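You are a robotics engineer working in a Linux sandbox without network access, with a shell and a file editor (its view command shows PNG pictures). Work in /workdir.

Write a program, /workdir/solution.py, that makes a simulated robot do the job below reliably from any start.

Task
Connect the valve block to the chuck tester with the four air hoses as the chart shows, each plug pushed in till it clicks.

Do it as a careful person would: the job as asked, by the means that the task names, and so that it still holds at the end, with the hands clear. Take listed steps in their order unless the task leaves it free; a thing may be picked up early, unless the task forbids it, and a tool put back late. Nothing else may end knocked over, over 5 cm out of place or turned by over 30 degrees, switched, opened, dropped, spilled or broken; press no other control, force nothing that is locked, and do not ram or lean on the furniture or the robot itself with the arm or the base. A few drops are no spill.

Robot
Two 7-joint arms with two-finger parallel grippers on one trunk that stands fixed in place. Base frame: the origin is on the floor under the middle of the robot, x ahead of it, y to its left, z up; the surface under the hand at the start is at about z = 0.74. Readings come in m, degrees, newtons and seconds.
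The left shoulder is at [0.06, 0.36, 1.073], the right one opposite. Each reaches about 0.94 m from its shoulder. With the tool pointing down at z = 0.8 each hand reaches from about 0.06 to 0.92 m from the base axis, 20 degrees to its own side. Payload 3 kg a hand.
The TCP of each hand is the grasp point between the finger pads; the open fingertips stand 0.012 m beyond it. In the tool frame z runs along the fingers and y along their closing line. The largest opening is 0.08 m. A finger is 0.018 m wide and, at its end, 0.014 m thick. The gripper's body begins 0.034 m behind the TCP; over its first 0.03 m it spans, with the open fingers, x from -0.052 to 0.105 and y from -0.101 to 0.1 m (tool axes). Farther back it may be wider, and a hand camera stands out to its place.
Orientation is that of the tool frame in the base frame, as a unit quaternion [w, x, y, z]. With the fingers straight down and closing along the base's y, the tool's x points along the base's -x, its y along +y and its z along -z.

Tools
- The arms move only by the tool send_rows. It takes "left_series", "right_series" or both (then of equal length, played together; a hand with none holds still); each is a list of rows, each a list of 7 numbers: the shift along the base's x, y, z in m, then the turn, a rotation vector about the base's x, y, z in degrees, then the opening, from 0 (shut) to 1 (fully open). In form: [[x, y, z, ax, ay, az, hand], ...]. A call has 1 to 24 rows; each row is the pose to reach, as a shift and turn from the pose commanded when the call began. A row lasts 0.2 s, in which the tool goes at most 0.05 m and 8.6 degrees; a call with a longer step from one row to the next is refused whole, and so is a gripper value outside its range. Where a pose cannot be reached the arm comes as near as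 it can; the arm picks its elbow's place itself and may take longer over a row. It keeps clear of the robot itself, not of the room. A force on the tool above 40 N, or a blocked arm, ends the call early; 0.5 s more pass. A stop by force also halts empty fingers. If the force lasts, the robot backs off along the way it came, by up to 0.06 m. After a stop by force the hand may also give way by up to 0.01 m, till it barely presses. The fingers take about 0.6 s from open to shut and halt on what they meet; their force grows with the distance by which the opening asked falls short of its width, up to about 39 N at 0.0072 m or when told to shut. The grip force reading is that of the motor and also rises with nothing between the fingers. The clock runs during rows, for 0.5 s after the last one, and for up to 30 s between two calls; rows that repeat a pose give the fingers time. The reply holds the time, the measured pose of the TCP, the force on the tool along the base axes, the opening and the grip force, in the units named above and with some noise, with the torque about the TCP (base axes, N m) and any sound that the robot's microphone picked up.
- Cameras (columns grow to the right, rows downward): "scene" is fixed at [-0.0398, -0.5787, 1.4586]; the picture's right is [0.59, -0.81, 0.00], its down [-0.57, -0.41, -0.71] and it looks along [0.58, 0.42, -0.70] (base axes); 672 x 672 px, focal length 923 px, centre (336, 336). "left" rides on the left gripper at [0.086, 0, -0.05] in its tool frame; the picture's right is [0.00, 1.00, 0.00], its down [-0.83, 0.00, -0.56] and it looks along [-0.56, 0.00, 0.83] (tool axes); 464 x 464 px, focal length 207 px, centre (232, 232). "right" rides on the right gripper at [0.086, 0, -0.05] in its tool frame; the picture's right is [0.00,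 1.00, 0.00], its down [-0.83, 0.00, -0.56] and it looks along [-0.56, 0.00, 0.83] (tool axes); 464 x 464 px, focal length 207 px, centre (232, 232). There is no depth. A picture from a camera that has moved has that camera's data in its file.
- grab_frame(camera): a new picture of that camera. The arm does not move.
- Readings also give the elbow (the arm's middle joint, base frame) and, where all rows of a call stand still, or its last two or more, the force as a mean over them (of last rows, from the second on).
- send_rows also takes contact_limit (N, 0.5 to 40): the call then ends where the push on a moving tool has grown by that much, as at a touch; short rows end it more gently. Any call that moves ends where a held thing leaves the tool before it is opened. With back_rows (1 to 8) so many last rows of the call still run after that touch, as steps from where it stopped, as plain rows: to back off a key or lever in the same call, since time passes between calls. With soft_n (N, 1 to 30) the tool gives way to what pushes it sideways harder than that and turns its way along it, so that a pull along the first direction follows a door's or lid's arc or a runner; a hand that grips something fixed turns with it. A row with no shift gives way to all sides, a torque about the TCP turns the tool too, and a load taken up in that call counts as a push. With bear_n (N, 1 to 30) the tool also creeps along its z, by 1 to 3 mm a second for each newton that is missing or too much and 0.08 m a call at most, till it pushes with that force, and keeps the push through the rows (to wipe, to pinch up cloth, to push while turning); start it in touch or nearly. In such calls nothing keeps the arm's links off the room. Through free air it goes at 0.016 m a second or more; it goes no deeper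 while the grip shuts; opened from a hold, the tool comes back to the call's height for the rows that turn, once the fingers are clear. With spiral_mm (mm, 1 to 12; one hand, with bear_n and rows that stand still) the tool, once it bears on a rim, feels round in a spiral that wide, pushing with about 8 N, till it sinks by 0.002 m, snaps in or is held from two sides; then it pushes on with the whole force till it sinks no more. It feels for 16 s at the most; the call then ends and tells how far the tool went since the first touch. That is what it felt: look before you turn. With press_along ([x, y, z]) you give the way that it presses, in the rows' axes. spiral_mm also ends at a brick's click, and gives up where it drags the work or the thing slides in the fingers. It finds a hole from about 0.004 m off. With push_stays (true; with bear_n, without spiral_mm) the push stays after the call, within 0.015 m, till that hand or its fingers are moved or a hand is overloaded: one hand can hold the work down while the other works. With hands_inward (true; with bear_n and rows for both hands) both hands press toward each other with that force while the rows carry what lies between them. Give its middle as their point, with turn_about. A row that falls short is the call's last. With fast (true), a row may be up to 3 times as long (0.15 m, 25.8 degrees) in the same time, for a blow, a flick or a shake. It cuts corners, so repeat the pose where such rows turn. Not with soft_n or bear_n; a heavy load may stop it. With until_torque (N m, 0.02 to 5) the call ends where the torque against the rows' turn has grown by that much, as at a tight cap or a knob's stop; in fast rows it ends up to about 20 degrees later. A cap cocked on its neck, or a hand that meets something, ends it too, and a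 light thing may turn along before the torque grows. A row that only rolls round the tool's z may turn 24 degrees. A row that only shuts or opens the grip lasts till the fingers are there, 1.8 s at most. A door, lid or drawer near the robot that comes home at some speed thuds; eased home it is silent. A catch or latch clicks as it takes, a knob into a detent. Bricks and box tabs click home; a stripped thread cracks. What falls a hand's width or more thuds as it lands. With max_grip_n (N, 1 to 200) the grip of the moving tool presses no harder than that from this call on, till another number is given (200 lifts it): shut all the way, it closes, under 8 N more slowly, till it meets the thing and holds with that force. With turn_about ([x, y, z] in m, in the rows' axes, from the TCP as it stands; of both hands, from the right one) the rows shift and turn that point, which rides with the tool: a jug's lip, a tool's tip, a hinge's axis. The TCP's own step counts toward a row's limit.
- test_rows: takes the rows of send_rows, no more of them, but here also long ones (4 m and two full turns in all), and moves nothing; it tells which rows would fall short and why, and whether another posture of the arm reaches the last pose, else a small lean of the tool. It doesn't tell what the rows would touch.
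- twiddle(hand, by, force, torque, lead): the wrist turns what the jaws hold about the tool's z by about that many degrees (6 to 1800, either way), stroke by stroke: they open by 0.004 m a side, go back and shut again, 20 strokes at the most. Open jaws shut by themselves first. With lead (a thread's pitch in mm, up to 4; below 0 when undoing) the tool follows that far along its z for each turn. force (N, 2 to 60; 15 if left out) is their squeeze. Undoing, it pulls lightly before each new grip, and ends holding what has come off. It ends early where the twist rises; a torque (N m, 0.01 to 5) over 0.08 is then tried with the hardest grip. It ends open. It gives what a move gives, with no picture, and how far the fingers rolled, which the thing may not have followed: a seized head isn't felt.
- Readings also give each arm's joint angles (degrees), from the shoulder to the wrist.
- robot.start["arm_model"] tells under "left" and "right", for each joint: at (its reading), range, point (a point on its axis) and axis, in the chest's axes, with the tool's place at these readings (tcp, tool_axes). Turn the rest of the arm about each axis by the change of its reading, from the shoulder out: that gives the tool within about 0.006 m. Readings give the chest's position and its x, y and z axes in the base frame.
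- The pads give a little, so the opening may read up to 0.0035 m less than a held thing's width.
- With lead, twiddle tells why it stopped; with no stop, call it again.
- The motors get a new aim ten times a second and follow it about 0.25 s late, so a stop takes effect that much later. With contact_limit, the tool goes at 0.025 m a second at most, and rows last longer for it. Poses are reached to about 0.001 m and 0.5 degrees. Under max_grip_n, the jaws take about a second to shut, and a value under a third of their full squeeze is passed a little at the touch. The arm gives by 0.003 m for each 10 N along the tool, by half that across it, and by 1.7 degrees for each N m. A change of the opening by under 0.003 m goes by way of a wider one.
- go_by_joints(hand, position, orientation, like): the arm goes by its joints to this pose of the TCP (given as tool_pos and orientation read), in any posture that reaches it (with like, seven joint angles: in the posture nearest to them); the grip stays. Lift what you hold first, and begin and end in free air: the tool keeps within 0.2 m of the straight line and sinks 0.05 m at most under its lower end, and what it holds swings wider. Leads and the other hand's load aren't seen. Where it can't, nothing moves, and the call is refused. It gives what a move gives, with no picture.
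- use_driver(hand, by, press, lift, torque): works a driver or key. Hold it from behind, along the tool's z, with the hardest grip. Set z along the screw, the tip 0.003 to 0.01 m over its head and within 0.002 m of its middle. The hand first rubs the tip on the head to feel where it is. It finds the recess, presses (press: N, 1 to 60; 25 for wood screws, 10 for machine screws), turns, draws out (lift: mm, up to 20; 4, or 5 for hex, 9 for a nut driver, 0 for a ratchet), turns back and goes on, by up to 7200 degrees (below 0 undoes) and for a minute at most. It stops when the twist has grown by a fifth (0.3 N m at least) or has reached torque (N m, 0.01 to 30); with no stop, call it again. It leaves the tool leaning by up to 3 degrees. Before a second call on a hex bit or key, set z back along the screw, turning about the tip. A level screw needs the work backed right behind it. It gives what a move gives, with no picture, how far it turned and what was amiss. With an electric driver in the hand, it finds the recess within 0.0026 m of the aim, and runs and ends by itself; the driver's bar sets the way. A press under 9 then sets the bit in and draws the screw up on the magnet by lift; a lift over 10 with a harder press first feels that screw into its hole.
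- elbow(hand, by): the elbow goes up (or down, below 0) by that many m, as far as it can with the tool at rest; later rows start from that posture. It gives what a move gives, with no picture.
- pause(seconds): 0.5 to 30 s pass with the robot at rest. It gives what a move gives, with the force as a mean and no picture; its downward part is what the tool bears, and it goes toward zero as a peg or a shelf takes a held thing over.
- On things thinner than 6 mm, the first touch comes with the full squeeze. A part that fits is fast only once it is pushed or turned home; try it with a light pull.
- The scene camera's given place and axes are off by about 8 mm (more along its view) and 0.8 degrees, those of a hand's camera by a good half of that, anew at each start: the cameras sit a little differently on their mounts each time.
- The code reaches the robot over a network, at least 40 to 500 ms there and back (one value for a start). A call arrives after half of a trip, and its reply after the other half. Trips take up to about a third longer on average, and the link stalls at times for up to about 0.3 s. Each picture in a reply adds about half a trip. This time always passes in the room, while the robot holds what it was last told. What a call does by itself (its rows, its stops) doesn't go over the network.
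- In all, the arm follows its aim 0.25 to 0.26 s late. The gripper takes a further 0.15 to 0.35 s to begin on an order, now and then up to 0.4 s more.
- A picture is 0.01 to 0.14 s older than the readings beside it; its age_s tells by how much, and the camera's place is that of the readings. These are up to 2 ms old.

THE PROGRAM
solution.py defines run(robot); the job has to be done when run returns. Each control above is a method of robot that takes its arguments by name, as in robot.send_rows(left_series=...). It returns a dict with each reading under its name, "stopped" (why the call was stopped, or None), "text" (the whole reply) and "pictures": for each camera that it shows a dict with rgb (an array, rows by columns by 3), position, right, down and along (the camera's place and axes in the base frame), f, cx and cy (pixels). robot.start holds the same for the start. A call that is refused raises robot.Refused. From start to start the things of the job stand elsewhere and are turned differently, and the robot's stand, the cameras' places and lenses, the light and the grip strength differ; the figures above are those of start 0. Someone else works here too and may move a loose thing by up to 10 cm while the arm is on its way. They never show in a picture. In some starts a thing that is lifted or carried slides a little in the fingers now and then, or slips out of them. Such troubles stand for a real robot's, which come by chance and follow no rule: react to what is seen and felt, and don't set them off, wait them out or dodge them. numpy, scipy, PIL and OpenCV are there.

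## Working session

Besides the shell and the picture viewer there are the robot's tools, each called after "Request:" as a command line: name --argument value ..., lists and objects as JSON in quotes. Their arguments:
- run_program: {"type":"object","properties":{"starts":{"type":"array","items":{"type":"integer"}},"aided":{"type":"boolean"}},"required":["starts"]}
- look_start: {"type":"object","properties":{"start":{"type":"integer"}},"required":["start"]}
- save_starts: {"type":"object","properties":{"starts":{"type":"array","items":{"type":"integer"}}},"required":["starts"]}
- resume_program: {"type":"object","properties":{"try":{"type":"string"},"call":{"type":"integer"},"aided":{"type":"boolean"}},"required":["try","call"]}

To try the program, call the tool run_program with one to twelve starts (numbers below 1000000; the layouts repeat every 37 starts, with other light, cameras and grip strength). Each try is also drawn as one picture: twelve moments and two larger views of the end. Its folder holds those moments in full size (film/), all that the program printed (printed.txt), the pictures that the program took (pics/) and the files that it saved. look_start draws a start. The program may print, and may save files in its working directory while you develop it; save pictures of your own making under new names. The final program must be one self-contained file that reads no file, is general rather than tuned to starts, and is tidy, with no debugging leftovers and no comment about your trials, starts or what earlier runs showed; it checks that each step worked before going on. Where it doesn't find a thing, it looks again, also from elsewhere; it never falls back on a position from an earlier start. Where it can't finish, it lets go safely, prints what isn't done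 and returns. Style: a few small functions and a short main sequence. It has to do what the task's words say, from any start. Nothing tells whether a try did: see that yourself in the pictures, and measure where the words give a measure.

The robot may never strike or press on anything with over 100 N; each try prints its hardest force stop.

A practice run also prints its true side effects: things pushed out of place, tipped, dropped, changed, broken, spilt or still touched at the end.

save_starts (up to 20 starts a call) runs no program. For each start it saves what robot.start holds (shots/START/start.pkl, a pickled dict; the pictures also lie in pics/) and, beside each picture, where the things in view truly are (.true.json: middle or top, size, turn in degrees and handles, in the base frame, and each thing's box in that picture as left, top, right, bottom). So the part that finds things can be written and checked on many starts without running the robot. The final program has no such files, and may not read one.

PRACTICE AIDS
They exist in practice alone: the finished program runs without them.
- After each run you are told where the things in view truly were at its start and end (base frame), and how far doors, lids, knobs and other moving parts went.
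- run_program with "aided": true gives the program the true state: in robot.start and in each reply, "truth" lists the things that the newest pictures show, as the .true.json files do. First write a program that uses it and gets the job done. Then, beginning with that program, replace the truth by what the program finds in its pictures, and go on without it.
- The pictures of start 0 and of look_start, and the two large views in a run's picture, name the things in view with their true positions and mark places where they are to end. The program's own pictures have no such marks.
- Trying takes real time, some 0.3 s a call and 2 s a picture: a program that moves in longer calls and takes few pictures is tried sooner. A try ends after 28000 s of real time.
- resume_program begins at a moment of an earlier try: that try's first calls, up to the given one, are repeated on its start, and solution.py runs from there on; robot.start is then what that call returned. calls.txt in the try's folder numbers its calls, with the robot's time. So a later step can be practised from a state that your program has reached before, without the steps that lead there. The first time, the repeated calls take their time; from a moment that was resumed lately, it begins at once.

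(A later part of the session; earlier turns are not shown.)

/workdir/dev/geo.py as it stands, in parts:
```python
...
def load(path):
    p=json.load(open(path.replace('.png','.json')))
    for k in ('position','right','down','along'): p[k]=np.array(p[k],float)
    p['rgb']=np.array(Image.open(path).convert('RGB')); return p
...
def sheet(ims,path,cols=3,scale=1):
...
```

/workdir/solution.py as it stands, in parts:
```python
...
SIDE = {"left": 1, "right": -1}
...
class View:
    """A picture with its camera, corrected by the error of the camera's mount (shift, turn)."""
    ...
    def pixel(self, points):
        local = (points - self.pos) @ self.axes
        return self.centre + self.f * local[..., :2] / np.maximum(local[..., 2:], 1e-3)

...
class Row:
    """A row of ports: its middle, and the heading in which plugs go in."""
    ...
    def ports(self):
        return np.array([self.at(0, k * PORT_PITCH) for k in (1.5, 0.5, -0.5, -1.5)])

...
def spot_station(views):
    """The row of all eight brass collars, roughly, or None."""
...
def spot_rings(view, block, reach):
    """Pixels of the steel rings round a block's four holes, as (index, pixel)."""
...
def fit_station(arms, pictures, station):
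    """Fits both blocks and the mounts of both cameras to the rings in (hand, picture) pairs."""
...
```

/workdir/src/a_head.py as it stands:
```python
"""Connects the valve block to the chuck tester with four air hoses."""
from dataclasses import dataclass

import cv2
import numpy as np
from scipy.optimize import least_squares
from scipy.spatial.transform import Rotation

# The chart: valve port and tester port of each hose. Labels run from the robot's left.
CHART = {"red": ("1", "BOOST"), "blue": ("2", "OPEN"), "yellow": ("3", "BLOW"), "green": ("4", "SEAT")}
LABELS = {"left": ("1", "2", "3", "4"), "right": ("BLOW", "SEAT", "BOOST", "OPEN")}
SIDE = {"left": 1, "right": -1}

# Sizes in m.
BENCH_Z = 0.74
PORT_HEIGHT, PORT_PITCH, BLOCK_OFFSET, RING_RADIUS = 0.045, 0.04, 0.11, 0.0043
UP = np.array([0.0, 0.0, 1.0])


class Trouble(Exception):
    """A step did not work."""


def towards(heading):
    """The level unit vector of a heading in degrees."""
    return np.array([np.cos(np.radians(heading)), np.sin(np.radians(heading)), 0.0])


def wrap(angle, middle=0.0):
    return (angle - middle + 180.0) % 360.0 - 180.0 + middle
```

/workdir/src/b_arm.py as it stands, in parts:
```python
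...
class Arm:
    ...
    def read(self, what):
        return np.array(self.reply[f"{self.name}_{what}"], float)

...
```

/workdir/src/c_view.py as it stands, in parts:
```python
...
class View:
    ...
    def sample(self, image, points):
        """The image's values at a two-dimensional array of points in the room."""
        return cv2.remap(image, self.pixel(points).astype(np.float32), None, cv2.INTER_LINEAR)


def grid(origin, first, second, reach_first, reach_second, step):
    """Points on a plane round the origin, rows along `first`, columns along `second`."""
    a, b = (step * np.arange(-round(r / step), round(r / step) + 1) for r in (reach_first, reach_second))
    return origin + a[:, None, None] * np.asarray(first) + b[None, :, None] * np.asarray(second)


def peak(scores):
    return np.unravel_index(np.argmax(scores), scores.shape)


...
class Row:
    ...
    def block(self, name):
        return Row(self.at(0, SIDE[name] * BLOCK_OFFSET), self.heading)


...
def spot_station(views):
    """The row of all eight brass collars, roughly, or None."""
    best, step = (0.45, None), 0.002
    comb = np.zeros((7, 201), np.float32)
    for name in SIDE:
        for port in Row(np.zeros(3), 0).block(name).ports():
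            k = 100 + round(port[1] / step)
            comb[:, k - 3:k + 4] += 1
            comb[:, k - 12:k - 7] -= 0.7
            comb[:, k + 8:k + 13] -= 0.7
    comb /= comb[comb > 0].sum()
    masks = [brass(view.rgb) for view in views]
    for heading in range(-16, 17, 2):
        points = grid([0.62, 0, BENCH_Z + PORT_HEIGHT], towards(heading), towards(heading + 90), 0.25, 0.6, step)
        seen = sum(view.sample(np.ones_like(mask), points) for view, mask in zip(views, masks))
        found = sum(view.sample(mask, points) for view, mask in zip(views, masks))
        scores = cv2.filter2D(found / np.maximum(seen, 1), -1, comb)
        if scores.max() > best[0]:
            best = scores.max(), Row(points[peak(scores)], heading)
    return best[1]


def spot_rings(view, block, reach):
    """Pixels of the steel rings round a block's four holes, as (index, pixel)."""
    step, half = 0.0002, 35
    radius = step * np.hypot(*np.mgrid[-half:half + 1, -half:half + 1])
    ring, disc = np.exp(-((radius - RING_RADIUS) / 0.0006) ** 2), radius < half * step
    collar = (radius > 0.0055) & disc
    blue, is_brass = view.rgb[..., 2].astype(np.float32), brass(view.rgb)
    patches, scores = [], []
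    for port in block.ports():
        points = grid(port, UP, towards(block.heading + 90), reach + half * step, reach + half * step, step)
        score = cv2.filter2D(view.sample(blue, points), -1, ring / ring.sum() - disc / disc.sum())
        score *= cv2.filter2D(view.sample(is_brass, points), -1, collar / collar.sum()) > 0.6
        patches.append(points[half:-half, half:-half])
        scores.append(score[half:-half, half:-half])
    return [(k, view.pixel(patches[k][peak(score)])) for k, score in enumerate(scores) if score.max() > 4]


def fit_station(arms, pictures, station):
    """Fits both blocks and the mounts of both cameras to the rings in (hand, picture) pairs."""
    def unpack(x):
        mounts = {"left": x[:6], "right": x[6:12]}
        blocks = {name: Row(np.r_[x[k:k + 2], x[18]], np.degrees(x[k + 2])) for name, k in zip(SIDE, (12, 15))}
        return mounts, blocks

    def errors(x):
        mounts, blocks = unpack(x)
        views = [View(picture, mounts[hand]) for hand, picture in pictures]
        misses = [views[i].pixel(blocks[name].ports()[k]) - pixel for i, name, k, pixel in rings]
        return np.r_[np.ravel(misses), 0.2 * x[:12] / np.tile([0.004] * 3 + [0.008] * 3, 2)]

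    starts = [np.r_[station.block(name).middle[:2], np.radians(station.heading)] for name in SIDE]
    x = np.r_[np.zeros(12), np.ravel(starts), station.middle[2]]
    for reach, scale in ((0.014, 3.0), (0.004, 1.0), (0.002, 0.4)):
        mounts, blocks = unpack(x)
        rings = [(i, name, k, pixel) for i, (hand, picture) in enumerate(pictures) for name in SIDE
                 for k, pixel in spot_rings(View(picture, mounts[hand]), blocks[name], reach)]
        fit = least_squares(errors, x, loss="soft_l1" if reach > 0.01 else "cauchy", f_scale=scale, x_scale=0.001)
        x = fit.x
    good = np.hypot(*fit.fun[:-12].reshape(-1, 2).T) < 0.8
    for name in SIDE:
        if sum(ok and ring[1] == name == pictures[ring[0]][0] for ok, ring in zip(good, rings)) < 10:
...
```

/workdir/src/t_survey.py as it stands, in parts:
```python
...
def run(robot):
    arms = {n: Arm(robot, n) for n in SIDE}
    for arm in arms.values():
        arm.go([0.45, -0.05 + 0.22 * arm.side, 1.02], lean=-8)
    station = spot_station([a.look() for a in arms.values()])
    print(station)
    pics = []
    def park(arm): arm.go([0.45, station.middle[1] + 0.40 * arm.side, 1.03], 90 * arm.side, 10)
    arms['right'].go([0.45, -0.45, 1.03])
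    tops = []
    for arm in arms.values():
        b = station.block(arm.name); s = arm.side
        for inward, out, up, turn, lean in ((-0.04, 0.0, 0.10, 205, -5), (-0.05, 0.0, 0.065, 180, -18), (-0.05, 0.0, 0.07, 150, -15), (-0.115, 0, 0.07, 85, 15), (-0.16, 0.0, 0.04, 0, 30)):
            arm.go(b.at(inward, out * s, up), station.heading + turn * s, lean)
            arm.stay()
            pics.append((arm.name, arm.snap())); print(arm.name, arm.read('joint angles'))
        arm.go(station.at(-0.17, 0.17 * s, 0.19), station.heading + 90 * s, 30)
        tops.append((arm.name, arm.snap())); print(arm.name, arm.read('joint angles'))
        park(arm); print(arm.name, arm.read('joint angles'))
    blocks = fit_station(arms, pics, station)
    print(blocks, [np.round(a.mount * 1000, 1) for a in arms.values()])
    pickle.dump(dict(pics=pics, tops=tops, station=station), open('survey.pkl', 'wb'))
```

Request:
run_program --starts '[0,1]' --aided true

```text
start 0: the program crashed; ended at 57 s after 41 calls; force stops 0; side effects: none; picture: runs/006_start0/film.png
truly, at the start (base frame, m): red air hose middle [0.536, -0.126, 0.744]; red hose plug middle [0.54, 0.12, 0.748], turned -168.0 degrees; red hose plug middle [0.532, -0.371, 0.748], turned -164.0 degrees; blue air hose middle [0.313, -0.094, 0.744]; blue hose plug middle [0.326, -0.339, 0.748], turned -167.0 degrees; yellow air hose middle [0.478, -0.021, 0.744]; yellow hose plug middle [0.508, 0.222, 0.748], turned -168.0 degrees; yellow hose plug middle [0.447, -0.265, 0.748], turned -169.0 degrees; green air hose middle [0.421, -0.14, 0.744]; green hose plug middle [0.401, 0.105, 0.748], turned -163.0 degrees; green hose plug middle [0.441, -0.384, 0.748], turned -162.0 degrees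; hose chart middle [0.792, -0.141, 0.873], turned -96.0 degrees; brass height sleeve middle [0.49, -0.56, 0.794], turned -90.0 degrees
truly, at the end (base frame, m): red air hose middle [0.536, -0.126, 0.744]; red hose plug middle [0.54, 0.12, 0.748], turned -168.0 degrees; red hose plug middle [0.532, -0.371, 0.748], turned -164.0 degrees; blue air hose middle [0.313, -0.094, 0.744]; blue hose plug middle [0.298, 0.151, 0.748], turned -164.0 degrees; blue hose plug middle [0.326, -0.339, 0.748], turned -167.0 degrees; yellow air hose middle [0.478, -0.021, 0.744]; yellow hose plug middle [0.508, 0.222, 0.748], turned -168.0 degrees; yellow hose plug middle [0.447, -0.265, 0.748], turned -169.0 degrees; green air hose middle [0.421, -0.14, 0.744]; green hose plug middle [0.401, 0.105, 0.748], turned -163.0 degrees; green hose plug middle [0.441, -0.384, 0.748], turned -162.0 degrees; brass height sleeve middle [0.49, -0.56, 0.794], turned -90.0 degrees; round anvil middle [0.37, -0.56, 0.757], turned -90.0 degrees; anvil holder middle [0.37, -0.56, 0.747], turned -90.0 degrees; granite gauge stand middle [0.48, -0.72, 0.831], turned -90.0 degrees
Row(middle=array([ 0.576, -0.058,  0.785]), heading=0)
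left [ 21.2  18.2  12.  125.4 -14.1  34.8  69.1]
left [ 28.3  20.5   2.9 132.2 -41.4  15.7  69.8]
left [  9.   21.2  20.8 133.8 -30.9  12.9  27.1]
left [  2.2  22.5  38.1 128.1 -35.7  48.8 -28.4]
left [  4.   18.3  34.7 142.7 -98.6  26.9 -51.8]
left [  4.7  -1.6  39.4 134.  -21.5  70.4 -34.6]
left [ -4.5 -24.9  10.5 150.5  -6.6  55.  -81.2]
right [ 10.   11.6  12.  136.5 -12.7  29.4  57.7]
right [ 17.1  14.6   0.3 143.2 -46.1   7.3  62.5]
right [-11.   15.7  27.8 144.9 -27.7   7.1  12.1]
right [-17.5  13.9  44.7 141.6 -38.   40.9 -36.4]
right [ -18.3   12.    40.9  151.8 -118.3   20.1  -44.5]
right [ -6.4 -17.1  38.  149.  -17.6  61.  -50.2]
right [-14.7 -23.3   3.8 150.1 -10.2  51.8 -94.8]
{'left': Row(middle=array([0.56908701, 0.05050874, 0.78487723]), heading=np.float64(-0.6676917457673307)), 'right': Row(middle=array([ 0.56949061, -0.16913713,  0.78487723]), heading=np.float64(0.5900876391757282))} [array([ -2.6,   1.4,   2.4,   9.5, -11.6,  11.6]), array([-0.2, -0.7,  0.8, -7.2,  9.2, -6.1])]
Traceback (most recent call last):
  File "solution.py", line 256, in run
    pickle.dump(dict(pics=pics, tops=tops, station=station), open('survey.pkl', 'wb'))
    ~~~~~~~~~~~^^^^^^^^^^^^^^^^^^^^^^^^^^^^^^^^^^^^^^^^^^^^^^^^^^^^^^^^^^^^^^^^^^^^^^^
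_pickle.PicklingError: Can't pickle <class '<run_path>.Row'>: import of module '<run_path>' failed

start 1: the program crashed; ended at 56 s after 41 calls; force stops 0; side effects: none; picture: runs/006_start1/film.png
truly, at the start (base frame, m): red air hose middle [0.542, 0.041, 0.744]; red hose plug middle [0.52, 0.286, 0.748], turned -162.0 degrees; red hose plug middle [0.564, -0.203, 0.748], turned -158.0 degrees; blue air hose middle [0.326, -0.037, 0.744]; blue hose plug middle [0.297, 0.207, 0.748], turned -160.0 degrees; blue hose plug middle [0.355, -0.28, 0.748], turned -163.0 degrees; yellow air hose middle [0.485, 0.017, 0.744]; yellow hose plug middle [0.451, 0.26, 0.748], turned -153.0 degrees; yellow hose plug middle [0.518, -0.227, 0.748], turned -154.0 degrees; green air hose middle [0.378, 0.094, 0.744]; green hose plug middle [0.354, 0.339, 0.748], turned -162.0 degrees; green hose plug middle [0.401, -0.15, 0.748], turned -162.0 degrees; hose chart middle [0.812, 0.025, 0.873], turned -86.0 degrees
truly, at the end (base frame, m): red air hose middle [0.542, 0.041, 0.744]; red hose plug middle [0.52, 0.286, 0.748], turned -162.0 degrees; red hose plug middle [0.564, -0.203, 0.748], turned -158.0 degrees; blue air hose middle [0.326, -0.037, 0.744]; blue hose plug middle [0.297, 0.207, 0.748], turned -160.0 degrees; blue hose plug middle [0.355, -0.28, 0.748], turned -163.0 degrees; yellow air hose middle [0.485, 0.017, 0.744]; yellow hose plug middle [0.451, 0.26, 0.748], turned -153.0 degrees; yellow hose plug middle [0.518, -0.227, 0.748], turned -154.0 degrees; green air hose middle [0.378, 0.094, 0.744]; green hose plug middle [0.354, 0.339, 0.748], turned -162.0 degrees; green hose plug middle [0.401, -0.15, 0.748], turned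 -162.0 degrees; brass height sleeve middle [0.49, -0.46, 0.794], turned -90.0 degrees; round anvil middle [0.37, -0.46, 0.757], turned -90.0 degrees; anvil holder middle [0.37, -0.46, 0.747], turned -90.0 degrees; granite gauge stand middle [0.48, -0.62, 0.831], turned -90.0 degrees
Row(middle=array([0.576, 0.036, 0.785]), heading=0)
left [  6.   12.7  18.  135.1 -15.3  30.4  61.4]
left [ 13.6  15.6   6.2 141.  -49.4   9.9  67.2]
left [-10.   17.   28.8 142.7 -32.5   8.7  18.4]
left [-18.7  16.6  48.4 139.2 -39.6  43.5 -33.3]
left [ -18.    13.7   43.9  150.9 -113.9   22.5  -46.7]
left [-10.2 -15.9  44.3 146.6 -16.   62.1 -49. ]
left [-17.3 -24.6   9.6 150.7  -7.3  52.1 -94.2]
right [ 22.   16.5   9.5 128.1 -12.4  33.5  66.1]
right [ 28.7  18.9   0.3 135.1 -40.3  13.4  67.3]
right [  7.4  19.5  20.3 136.6 -28.6  11.2  23.1]
right [  0.8  20.2  37.2 131.  -35.   46.9 -30.3]
right [   4.5   16.3   31.5  144.8 -101.6   24.6  -49.9]
right [  6.3  -4.7  35.6 137.3 -20.8  68.4 -37. ]
right [ -3.8 -24.7   6.7 150.7  -8.7  54.4 -82.7]
{'left': Row(middle=array([0.57025159, 0.15046069, 0.78497172]), heading=np.float64(-0.033500325867455855)), 'right': Row(middle=array([ 0.56993885, -0.06955361,  0.78497172]), heading=np.float64(0.0023832873806767852))} [array([ 3. ,  0. ,  3.3,  1.1, -0.3, -2.5]), array([ 2. ,  3.1, -4. ,  2.9,  2.4, -3.4])]
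Traceback (most recent call last):
  File "solution.py", line 256, in run
    pickle.dump(dict(pics=pics, tops=tops, station=station), open('survey.pkl', 'wb'))
    ~~~~~~~~~~~^^^^^^^^^^^^^^^^^^^^^^^^^^^^^^^^^^^^^^^^^^^^^^^^^^^^^^^^^^^^^^^^^^^^^^^
_pickle.PicklingError: Can't pickle <class '<run_path>.Row'>: import of module '<run_path>' failed
```

```bash
cd /workdir; cat > dev/fit_dbg.py <<'E'
import sys,glob,time; sys.path.insert(0,'.'); sys.path.insert(0,'dev')
import geo
from solution import *
import solution
d=sys.argv[1]
F=sorted(glob.glob(d+'/pics/*.png'))[3:]
P=[(f.split('_')[-1][:-4],geo.load(f)) for f in F]
st=spot_station([View(p,np.zeros(6)) for h,p in P[:2]])
pics=P[2:7]+P[8:13]
class A: pass
arms={n:A() for n in SIDE}; t=time.time()
bl=fit_station(arms,pics,st); print(bl,time.time()-t,[np.round(a.mount*1000,1) for a in arms.values()])
ims=[]
for h,p in pics:
    v=View(p,arms[h].mount); im=p['rgb'].copy(); s=h
    for n in SIDE:
        for k,px in spot_rings(v,bl[n],0.002):
            e=v.pixel(bl[n].ports()[k])-px; s+=f' {n[0]}{k}({e[0]:.2f},{e[1]:.2f})'; cv2.circle(im,tuple(np.round(px).astype(int)),2,(255,0,255),-1)
    print(s); ims.append(im)
geo.sheet(ims,'v/a.png',5,0.8)
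E
python3 dev/fit_dbg.py runs/006_start0
```

```text
{'left': Row(middle=array([0.56908701, 0.05050874, 0.78487723]), heading=np.float64(-0.6676917457673307)), 'right': Row(middle=array([ 0.56949061, -0.16913713,  0.78487723]), heading=np.float64(0.5900876391757282))} 9.314512014389038 [array([ -2.6,   1.4,   2.4,   9.5, -11.6,  11.6]), array([-0.2, -0.7,  0.8, -7.2,  9.2, -6.1])]
left l0(-0.53,-0.19) l1(0.01,0.29) l2(0.00,0.00) l3(0.08,-0.13)
left l0(0.00,0.00) l1(0.00,0.00) l2(-0.26,0.00) l3(-0.52,0.00) r0(-0.17,1.31)
left l0(0.32,-0.10) l1(0.26,-0.08) l2(0.01,0.20) l3(-0.36,0.12) r0(0.59,1.04) r1(0.42,1.16) r2(-0.56,-0.50) r3(-0.00,-0.26)
left l1(1.68,-0.82) l2(1.46,-0.22) l3(0.83,0.66) r0(-1.45,-0.85) r1(-0.30,0.03)
left l1(0.00,0.00) l2(0.00,0.00) l3(-0.19,0.32)
right l3(-0.10,0.23) r0(-0.07,-0.14) r1(-0.03,-0.14) r2(0.19,-0.07) r3(-0.04,0.15)
right l3(-0.30,0.64) r0(0.05,0.22) r1(0.00,0.00) r2(-0.25,0.00) r3(0.00,0.00)
right l0(0.74,0.12) l1(0.18,-1.30) l3(0.12,0.35) r0(0.00,0.00) r1(0.21,0.07) r2(0.00,0.00) r3(0.00,0.00)
right l2(0.81,-0.15) l3(-1.22,0.58) r0(-1.23,0.19) r1(-1.16,0.09) r2(-1.54,-0.29) r3(-1.76,-0.70)
right r0(0.00,0.00) r1(0.05,0.31) r2(0.00,0.00) r3(0.00,0.00)
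```

View /workdir/v/a.png

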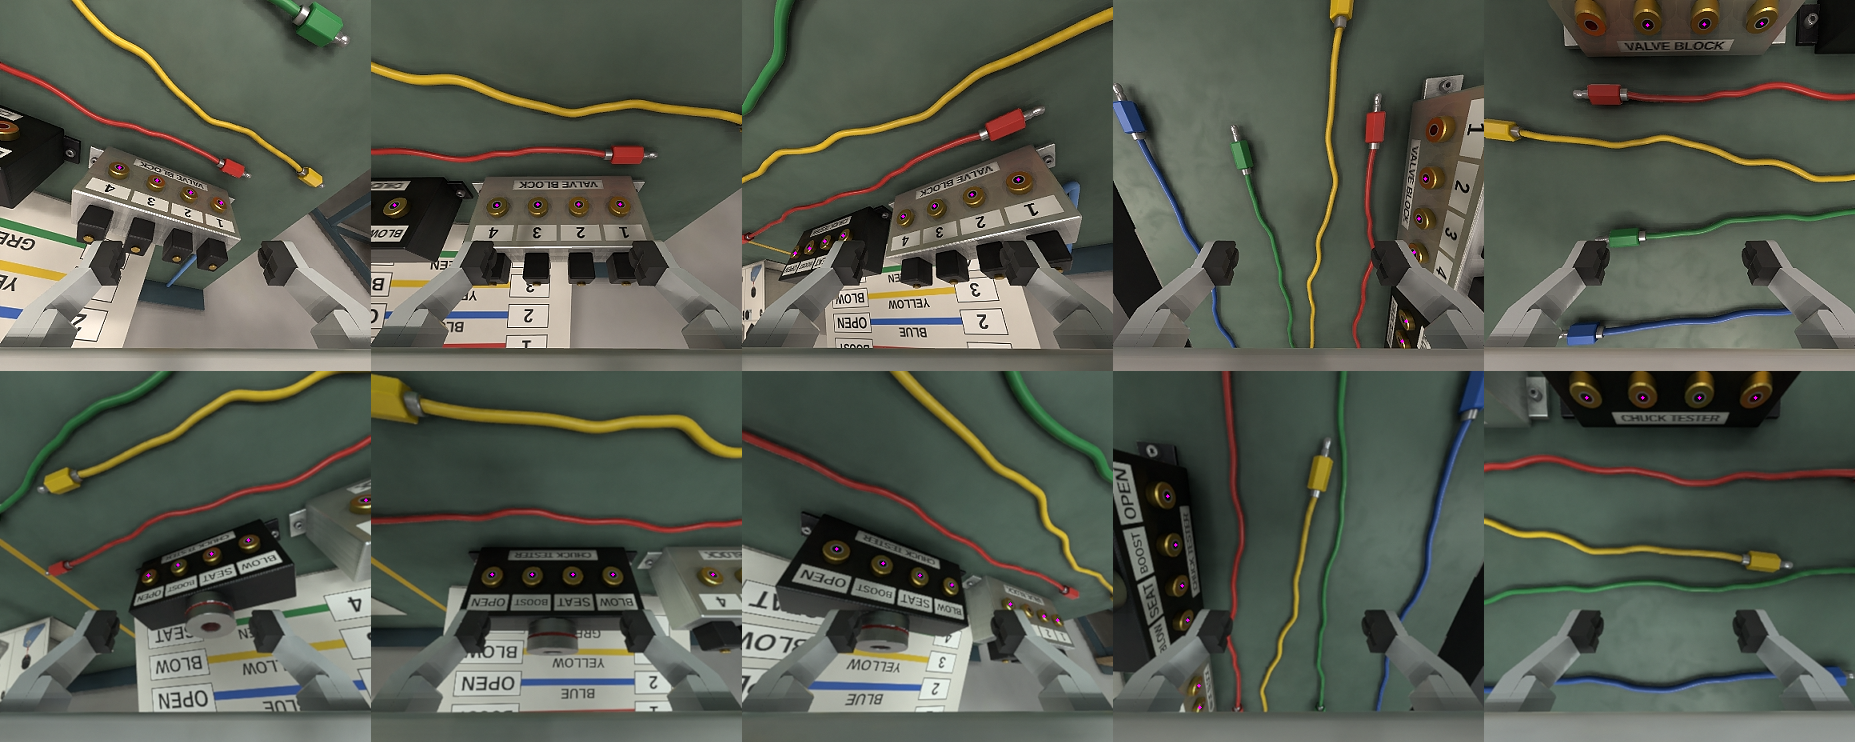

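```bash
cd /workdir; python3 - <<'E'
s=open('src/c_view.py').read()
a=s.index('    def errors(x):');b=s.index('    for name in SIDE:\n        if sum(')
s=s[:a]+'''    def misses(x):
        mounts, blocks = unpack(x)
        ports = {name: block.ports() for name, block in blocks.items()}
        views = [View(picture, mounts[hand]) for hand, picture in pictures]
        return np.array([views[i].pixel(ports[name][k]) - pixel for i, name, k, pixel in rings]).reshape(-1, 2)

    def errors(x):
        return np.r_[(misses(x) * weights[:, None]).ravel(), 0.2 * x[:12] / np.tile([0.004] * 3 + [0.008] * 3, 2)]

    starts = [np.r_[station.block(name).middle[:2], np.radians(station.heading)] for name in SIDE]
    x = np.r_[np.zeros(12), np.ravel(starts), station.middle[2]]
    for reach, tolerances in ((0.014, (20, 6, 3, 1.5)), (0.004, (2, 1, 0.6)), (0.002, (0.6, 0.4))):
        mounts, blocks = unpack(x)
        rings = [(i, name, k, pixel) for i, (hand, picture) in enumerate(pictures) for name in SIDE
                 for k, pixel in spot_rings(View(picture, mounts[hand]), blocks[name], reach)]
        for tolerance in tolerances:
            weights = 1 / (1 + (np.hypot(*misses(x).T) / tolerance) ** 2)
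            x = least_squares(errors, x, x_scale=0.001, max_nfev=12).x
    good = np.hypot(*misses(x).T) < 0.8
'''+s[b:]
open('src/c_view.py','w').write(s)
E
sed -i '/pickle/d' src/t_survey.py; sed -i "s/; print(arm.name, arm.read('joint angles'))//" src/t_survey.py
cat src/a_head.py src/b_arm.py src/c_view.py src/t_survey.py > solution.py;python3 dev/fit_dbg.py runs/006_start0;python3 dev/fit_dbg.py runs/006_start1
```

```text
{'left': Row(middle=array([0.56919935, 0.05044278, 0.78473452]), heading=np.float64(-0.5629840293882676)), 'right': Row(middle=array([ 0.56957766, -0.16915263,  0.78473452]), heading=np.float64(0.5338887182173961))} 4.005425214767456 [array([ -2.7,   1.5,   2.4,  10.1, -11.5,  12.1]), array([-0.2, -0.7,  0.9, -7.1,  9.2, -5.6])]
left l0(-0.39,-0.27) l1(0.01,0.29) l2(0.22,0.08) l3(0.00,0.00)
left l0(-0.06,-0.22) l1(0.00,0.00) l2(-0.26,0.00) l3(-0.52,0.00) r0(0.34,1.30)
left l0(0.21,-0.32) l1(0.26,-0.08) l2(0.01,0.20) l3(-0.02,0.20) r0(0.72,1.00) r1(-0.36,-1.35) r2(-0.71,-0.17) r3(0.16,-0.18)
left l1(1.68,-0.82) l2(1.67,-0.32) l3(1.06,0.44) r0(-1.38,-1.42) r1(0.00,0.00)
left l1(0.35,-0.00) l2(0.00,0.00) l3(-0.19,0.32)
right l3(-0.45,0.34) r0(0.18,-0.22) r1(-0.03,-0.14) r2(0.19,-0.07) r3(-0.04,0.15)
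right l3(-0.69,0.42) r0(0.00,0.00) r1(0.00,0.00) r2(-0.25,0.00) r3(0.00,0.00)
right l0(0.67,-0.03) l1(0.19,-1.30) l3(-0.00,0.31) r0(0.00,0.00) r1(0.00,0.00) r2(0.00,0.00) r3(0.00,0.00)
right l2(0.81,-0.15) l3(-1.23,0.58) r0(-1.23,0.19) r1(-1.16,0.09) r2(-1.54,-0.29) r3(-1.76,-0.70)
right r0(-0.17,-0.31) r1(0.00,0.00) r2(0.00,0.00) r3(-0.35,-0.00)
{'left': Row(middle=array([0.570166  , 0.14968026, 0.7852127 ]), heading=np.float64(-0.9469374261242526)), 'right': Row(middle=array([ 0.56974835, -0.06945246,  0.7852127 ]), heading=np.float64(0.14535237432074702))} 3.6980199813842773 [array([ 3.3,  1.6,  3.4,  8.8, -6.5,  7. ]), array([ 2.3,  3.2, -4. ,  3.4,  1.2, -5.3])]
left l0(0.53,0.19) l2(0.61,-0.57) l3(0.48,-0.83)
left l0(0.00,0.00) l1(0.00,0.00) l2(-0.26,-0.00) l3(-0.52,-0.00) r0(1.29,1.74)
left l0(0.32,-0.10) l1(0.26,-0.08) l2(-0.22,0.07) l3(-0.37,0.12) r0(0.65,1.19) r2(-0.37,-0.57) r3(-0.09,-0.36)
left l0(1.96,-2.14) l1(1.71,-1.48) l2(1.47,-0.76) r0(-0.77,-0.92) r1(0.03,-0.25)
left l0(1.07,0.01) l1(0.36,0.00) l2(0.00,0.00) l3(-0.16,0.33)
right l3(-0.47,-0.20) r0(0.24,-0.08) r1(0.21,-0.07) r2(0.00,0.00) r3(0.14,0.08)
right l3(0.00,0.00) r0(0.30,0.21) r1(0.00,0.00) r2(-0.02,0.21) r3(-0.25,-0.00)
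right l0(-0.37,-1.36) l1(0.19,-1.25) l2(-0.73,0.16) r0(-0.17,-0.06) r1(-0.20,-0.26) r2(-0.45,-0.36) r3(-0.50,-0.40)
right l3(-0.02,-0.14) r0(0.34,1.17) r1(0.03,0.22) r2(0.00,0.00) r3(0.05,0.31)
right r0(0.00,0.00) r1(0.00,0.00) r2(0.00,0.00) r3(0.15,-0.30)
```

```bash
cd /workdir; cat > dev/fit_dbg2.py <<'E'
import sys,glob,time; sys.path.insert(0,'.'); sys.path.insert(0,'dev')
import geo
from solution import *
d=sys.argv[1]
F=sorted(glob.glob(d+'/pics/*.png'))[3:]
P=[(f.split('_')[-1][:-4],geo.load(f)) for f in F]
st=spot_station([View(p,np.zeros(6)) for h,p in P[:2]])
pics=P[2:7]+P[8:13]
class A: pass
arms={n:A() for n in SIDE}
bl=fit_station(arms,pics,st)
for h in SIDE:
    R=[(p,k,px) for hh,p in pics if hh==h for k,px in spot_rings(View(p,arms[h].mount),bl[h],0.004)]
    for extra in ([],[0],[1],[0,1],[0,1,2,3]):
        def res(x):
            e=np.zeros(4); e[extra]=x[10:]; ports=Row(x[6:9],x[9]*57.3).ports(); out=[]
            for p,k,px in R:
                v=View(p,x[:6]); q=(v.pixel(ports[k])-v.centre)/v.f
                out.append(v.centre+v.f*(q*(1+e[0]+e[1]*(q@q))+e[2:])-px)
            return np.ravel(out)
        o=least_squares(res,np.r_[np.zeros(6),bl[h].middle,0,np.zeros(len(extra))],method='lm')
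        print(h,extra,'rms %.3f'%np.sqrt(np.mean(o.fun**2)),np.round(o.x*1000,1))
E
python3 dev/fit_dbg2.py runs/006_start0;python3 dev/fit_dbg2.py runs/006_start1
```

```text
left [] rms 0.168 [-2.800e+00  5.000e-01  2.000e+00  3.700e+00 -7.800e+00  4.200e+00
  5.691e+02  5.110e+01  7.849e+02  2.600e+00]
left [0] rms 0.148 [-2.700e+00 -1.000e-01 -1.100e+00 -8.000e-01 -7.400e+00  2.100e+00
  5.692e+02  5.120e+01  7.851e+02  4.800e+00  1.990e+01]
left [1] rms 0.168 [-2.700e+00  5.000e-01  2.000e+00  3.500e+00 -8.000e+00  4.100e+00
  5.691e+02  5.110e+01  7.850e+02  2.800e+00 -7.000e-01]
left [0, 1] rms 0.140 [-3.000e+00 -3.000e-01 -2.700e+00 -1.300e+00 -5.200e+00  2.200e+00
  5.692e+02  5.130e+01  7.850e+02  4.200e+00  2.880e+01  6.200e+00]
left [0, 1, 2, 3] rms 0.126 [-3.000e+00 -1.000e-01 -5.300e+00 -9.100e+00 -8.100e+00  2.900e+00
  5.692e+02  5.130e+01  7.848e+02  2.700e+00  4.660e+01  4.400e+00
 -2.400e+00  1.000e+01]
right [] rms 0.087 [ 4.000e-01 -8.000e-01  6.000e-01 -8.600e+00  2.700e+00  6.000e-01
  5.695e+02 -1.697e+02  7.849e+02 -8.000e-01]
right [0] rms 0.086 [ 4.000e-01 -8.000e-01  1.000e+00 -8.100e+00  2.700e+00  5.000e-01
  5.694e+02 -1.697e+02  7.849e+02 -7.000e-01 -2.300e+00]
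right [1] rms 0.084 [ 4.000e-01 -9.000e-01  7.000e-01 -9.100e+00  2.900e+00  8.000e-01
  5.695e+02 -1.697e+02  7.850e+02 -9.000e-01 -1.400e+00]
right [0, 1] rms 0.082 [ 4.000e-01 -7.000e-01  1.500e+00 -8.100e+00  3.000e+00  5.000e-01
  5.695e+02 -1.697e+02  7.849e+02 -7.000e-01 -4.900e+00 -1.900e+00]
right [0, 1, 2, 3] rms 0.079 [ 2.000e-01 -7.000e-01  2.800e+00 -5.800e+00  2.600e+00  2.000e-01
  5.694e+02 -1.696e+02  7.850e+02 -6.000e-01 -1.280e+01 -2.700e+00
 -2.000e+00 -1.900e+00]
left [] rms 0.679 [ 2.700e+00  2.000e-01  5.100e+00  6.800e+00  2.100e+00 -3.000e+00
  5.710e+02  1.504e+02  7.833e+02  7.700e+00]
left [0] rms 0.657 [  2.9  -1.1  -1.4  -3.4   1.9  -5.8 571.1 150.6 783.7  10.   42.7]
left [1] rms 0.610 [  2.4   1.    4.   14.1   3.2  -0.8 570.9 150.3 783.    5.6  19.3]
left [0, 1] rms 0.535 [  2.5  -1.   -9.1  -2.3   3.5  -5.2 571.1 150.7 783.6   9.   81.4  33.7]
left [0, 1, 2, 3] rms 0.514 [ 2.300e+00 -1.400e+00 -2.700e+00  1.350e+01  5.900e+00 -6.900e+00
  5.710e+02  1.508e+02  7.843e+02  1.220e+01  3.700e+01  2.980e+01
  3.000e-01 -2.180e+01]
right [] rms 0.186 [  2.1   3.1  -5.2   0.9   4.1 -10.  569.6 -69.1 785.9   7.9]
right [0] rms 0.184 [ 2.100e+00  2.900e+00 -6.200e+00 -6.000e-01  4.100e+00 -9.500e+00
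  5.697e+02 -6.910e+01  7.860e+02  7.400e+00  6.300e+00]
right [1] rms 0.185 [ 2.100e+00  3.100e+00 -5.100e+00  6.000e-01  4.300e+00 -9.900e+00
  5.696e+02 -6.910e+01  7.859e+02  7.700e+00 -1.000e+00]
right [0, 1] rms 0.184 [ 2.100e+00  2.900e+00 -6.200e+00 -6.000e-01  4.100e+00 -9.500e+00
  5.697e+02 -6.910e+01  7.860e+02  7.400e+00  6.100e+00 -1.000e-01]
right [0, 1, 2, 3] rms 0.183 [ 1.900e+00  3.000e+00 -6.800e+00 -2.600e+00  4.400e+00 -1.000e+01
  5.697e+02 -6.910e+01  7.859e+02  8.100e+00  1.010e+01 -5.000e-01
 -8.000e-01  2.900e+00]
```

```bash
cd /workdir; python3 - <<'E'
s=open('src/c_view.py').read()
a=s.index('def spot_rings')
s=s[:a]+'''def spot_rings(view, block, reach):
    """Pixels of the steel rings round a block's four holes, as (index, pixel)."""
    step, half, play = 0.0002, 35, 12
    radius = step * np.hypot(*np.mgrid[-half:half + 1, -half:half + 1])
    ring, disc = np.exp(-((radius - RING_RADIUS) / 0.0006) ** 2), radius < half * step
    collar = (radius > 0.0055) & disc
    red, _, blue = cv2.split(view.rgb.astype(np.float32))
    warm = np.clip(2.5 * (red - blue) / (red + blue + 10), 0, 1)
    patches, scores = [], []
    for port in block.ports():
        points = grid(port, UP, towards(block.heading + 90), reach + half * step, reach + half * step, step)
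        score = cv2.filter2D(view.sample(blue, points), -1, ring / ring.sum() - disc / disc.sum())
        score *= cv2.filter2D(view.sample(warm, points), -1, collar / collar.sum()) ** 3
        patches.append(points[half:-half, half:-half])
        scores.append(score[half:-half, half:-half])
    near = np.zeros_like(scores[0])
    together = sum(cv2.dilate(score, np.ones((play, play))) for score in scores)
    cv2.circle(near, tuple(map(int, peak(together)[::-1])), play, 1, -1)
    return [(k, view.pixel(patches[k][peak(score * near)])) for k, score in enumerate(scores)
            if (score * near).max() > 2.5]


def fit_block(pictures, block):
    """The block's row and the camera's mount error that fit the rings in the pictures, or None."""
    def unpack(x):
        return Row(x[6:9], np.degrees(x[9])), x[:6]

    def misses(x):
        ports, views = unpack(x)[0].ports(), [View(picture, x[:6]) for picture in pictures]
        return np.array([views[i].pixel(ports[k]) - pixel for i, k, pixel in rings]).reshape(-1, 2)

    def errors(x):
        return np.r_[(misses(x) * weights[:, None]).ravel(), 0.15 * x[:6] / np.repeat([0.004, 0.008], 3)]

    x = np.r_[np.zeros(6), block.middle, np.radians(block.heading)]
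    for reach, tolerances in ((0.018, (100, 10, 3, 1.5)), (0.006, (4, 2, 1)), (0.002, (1, 0.5))):
        rings = [(i, k, pixel) for i, picture in enumerate(pictures)
                 for k, pixel in spot_rings(View(picture, x[:6]), unpack(x)[0], reach)]
        if len(rings) < 12:
            return None
        for tolerance in tolerances:
            weights = 1 / np.hypot(1, np.hypot(*misses(x).T) / tolerance)
            x = least_squares(errors, x, method="lm").x
    return unpack(x) if np.sum(np.hypot(*misses(x).T) < 0.6) >= 3 * len(pictures) else None


'''
open('src/c_view.py','w').write(s)
s=open('src/t_survey.py').read()
s=s[:s.index('    blocks = fit')]
s=s.replace("(-0.115, 0, 0.07, 85, 15), (-0.16, 0.0, 0.04, 0, 30)","(-0.115, -0.03, 0.06, 85, 15), (-0.165, 0.0, 0.035, 0, 30)")
open('src/t_survey.py','w').write(s)
E
cat src/a_head.py src/b_arm.py src/c_view.py src/t_survey.py > solution.py
cat > dev/fit_dbg.py <<'E'
import sys,glob,time,pickle; sys.path.insert(0,'.'); sys.path.insert(0,'dev')
import geo
from solution import *
np.set_printoptions(suppress=True)
for d in sys.argv[1:]:
    F=sorted(glob.glob(d+'/pics/*.png'))[3:]
    P=[geo.load(f) for f in F]
    st=spot_station([View(p,np.zeros(6)) for p in P[:2]]); out={}
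    line=d[5:]
    for h,pics,top in (('left',P[2:7],P[7]),('right',P[8:13],P[13])):
        t=time.time(); r=fit_block(pics,st.block(h))
        if r is None: line+=' NONE'; continue
        b,m=r; e=[np.hypot(*(View(p,m).pixel(b.ports()[k])-px)) for p in pics for k,px in spot_rings(View(p,m),b,0.002)]
        line+=f' | {np.round(b.middle*1000,1)} {b.heading:.2f} n={len(e)} med {np.median(e):.2f} max {max(e):.1f} {time.time()-t:.1f}s'
        out[h]=(b.middle,b.heading,m,top)
    print(line); pickle.dump(out,open(f"dev/survey_{d.split('start')[-1]}.pkl",'wb'))
E
python3 dev/fit_dbg.py runs/006_start0 runs/006_start1
```

```text
006_start0 | [569.2  51.1 784.8] 0.14 n=20 med 0.17 max 0.5 1.5s | [ 569.5 -169.9  785.1] -0.08 n=20 med 0.00 max 0.9 1.5s
006_start1 NONE | [569.6 -69.2 785.8] 0.41 n=20 med 0.14 max 0.5 1.4s
```

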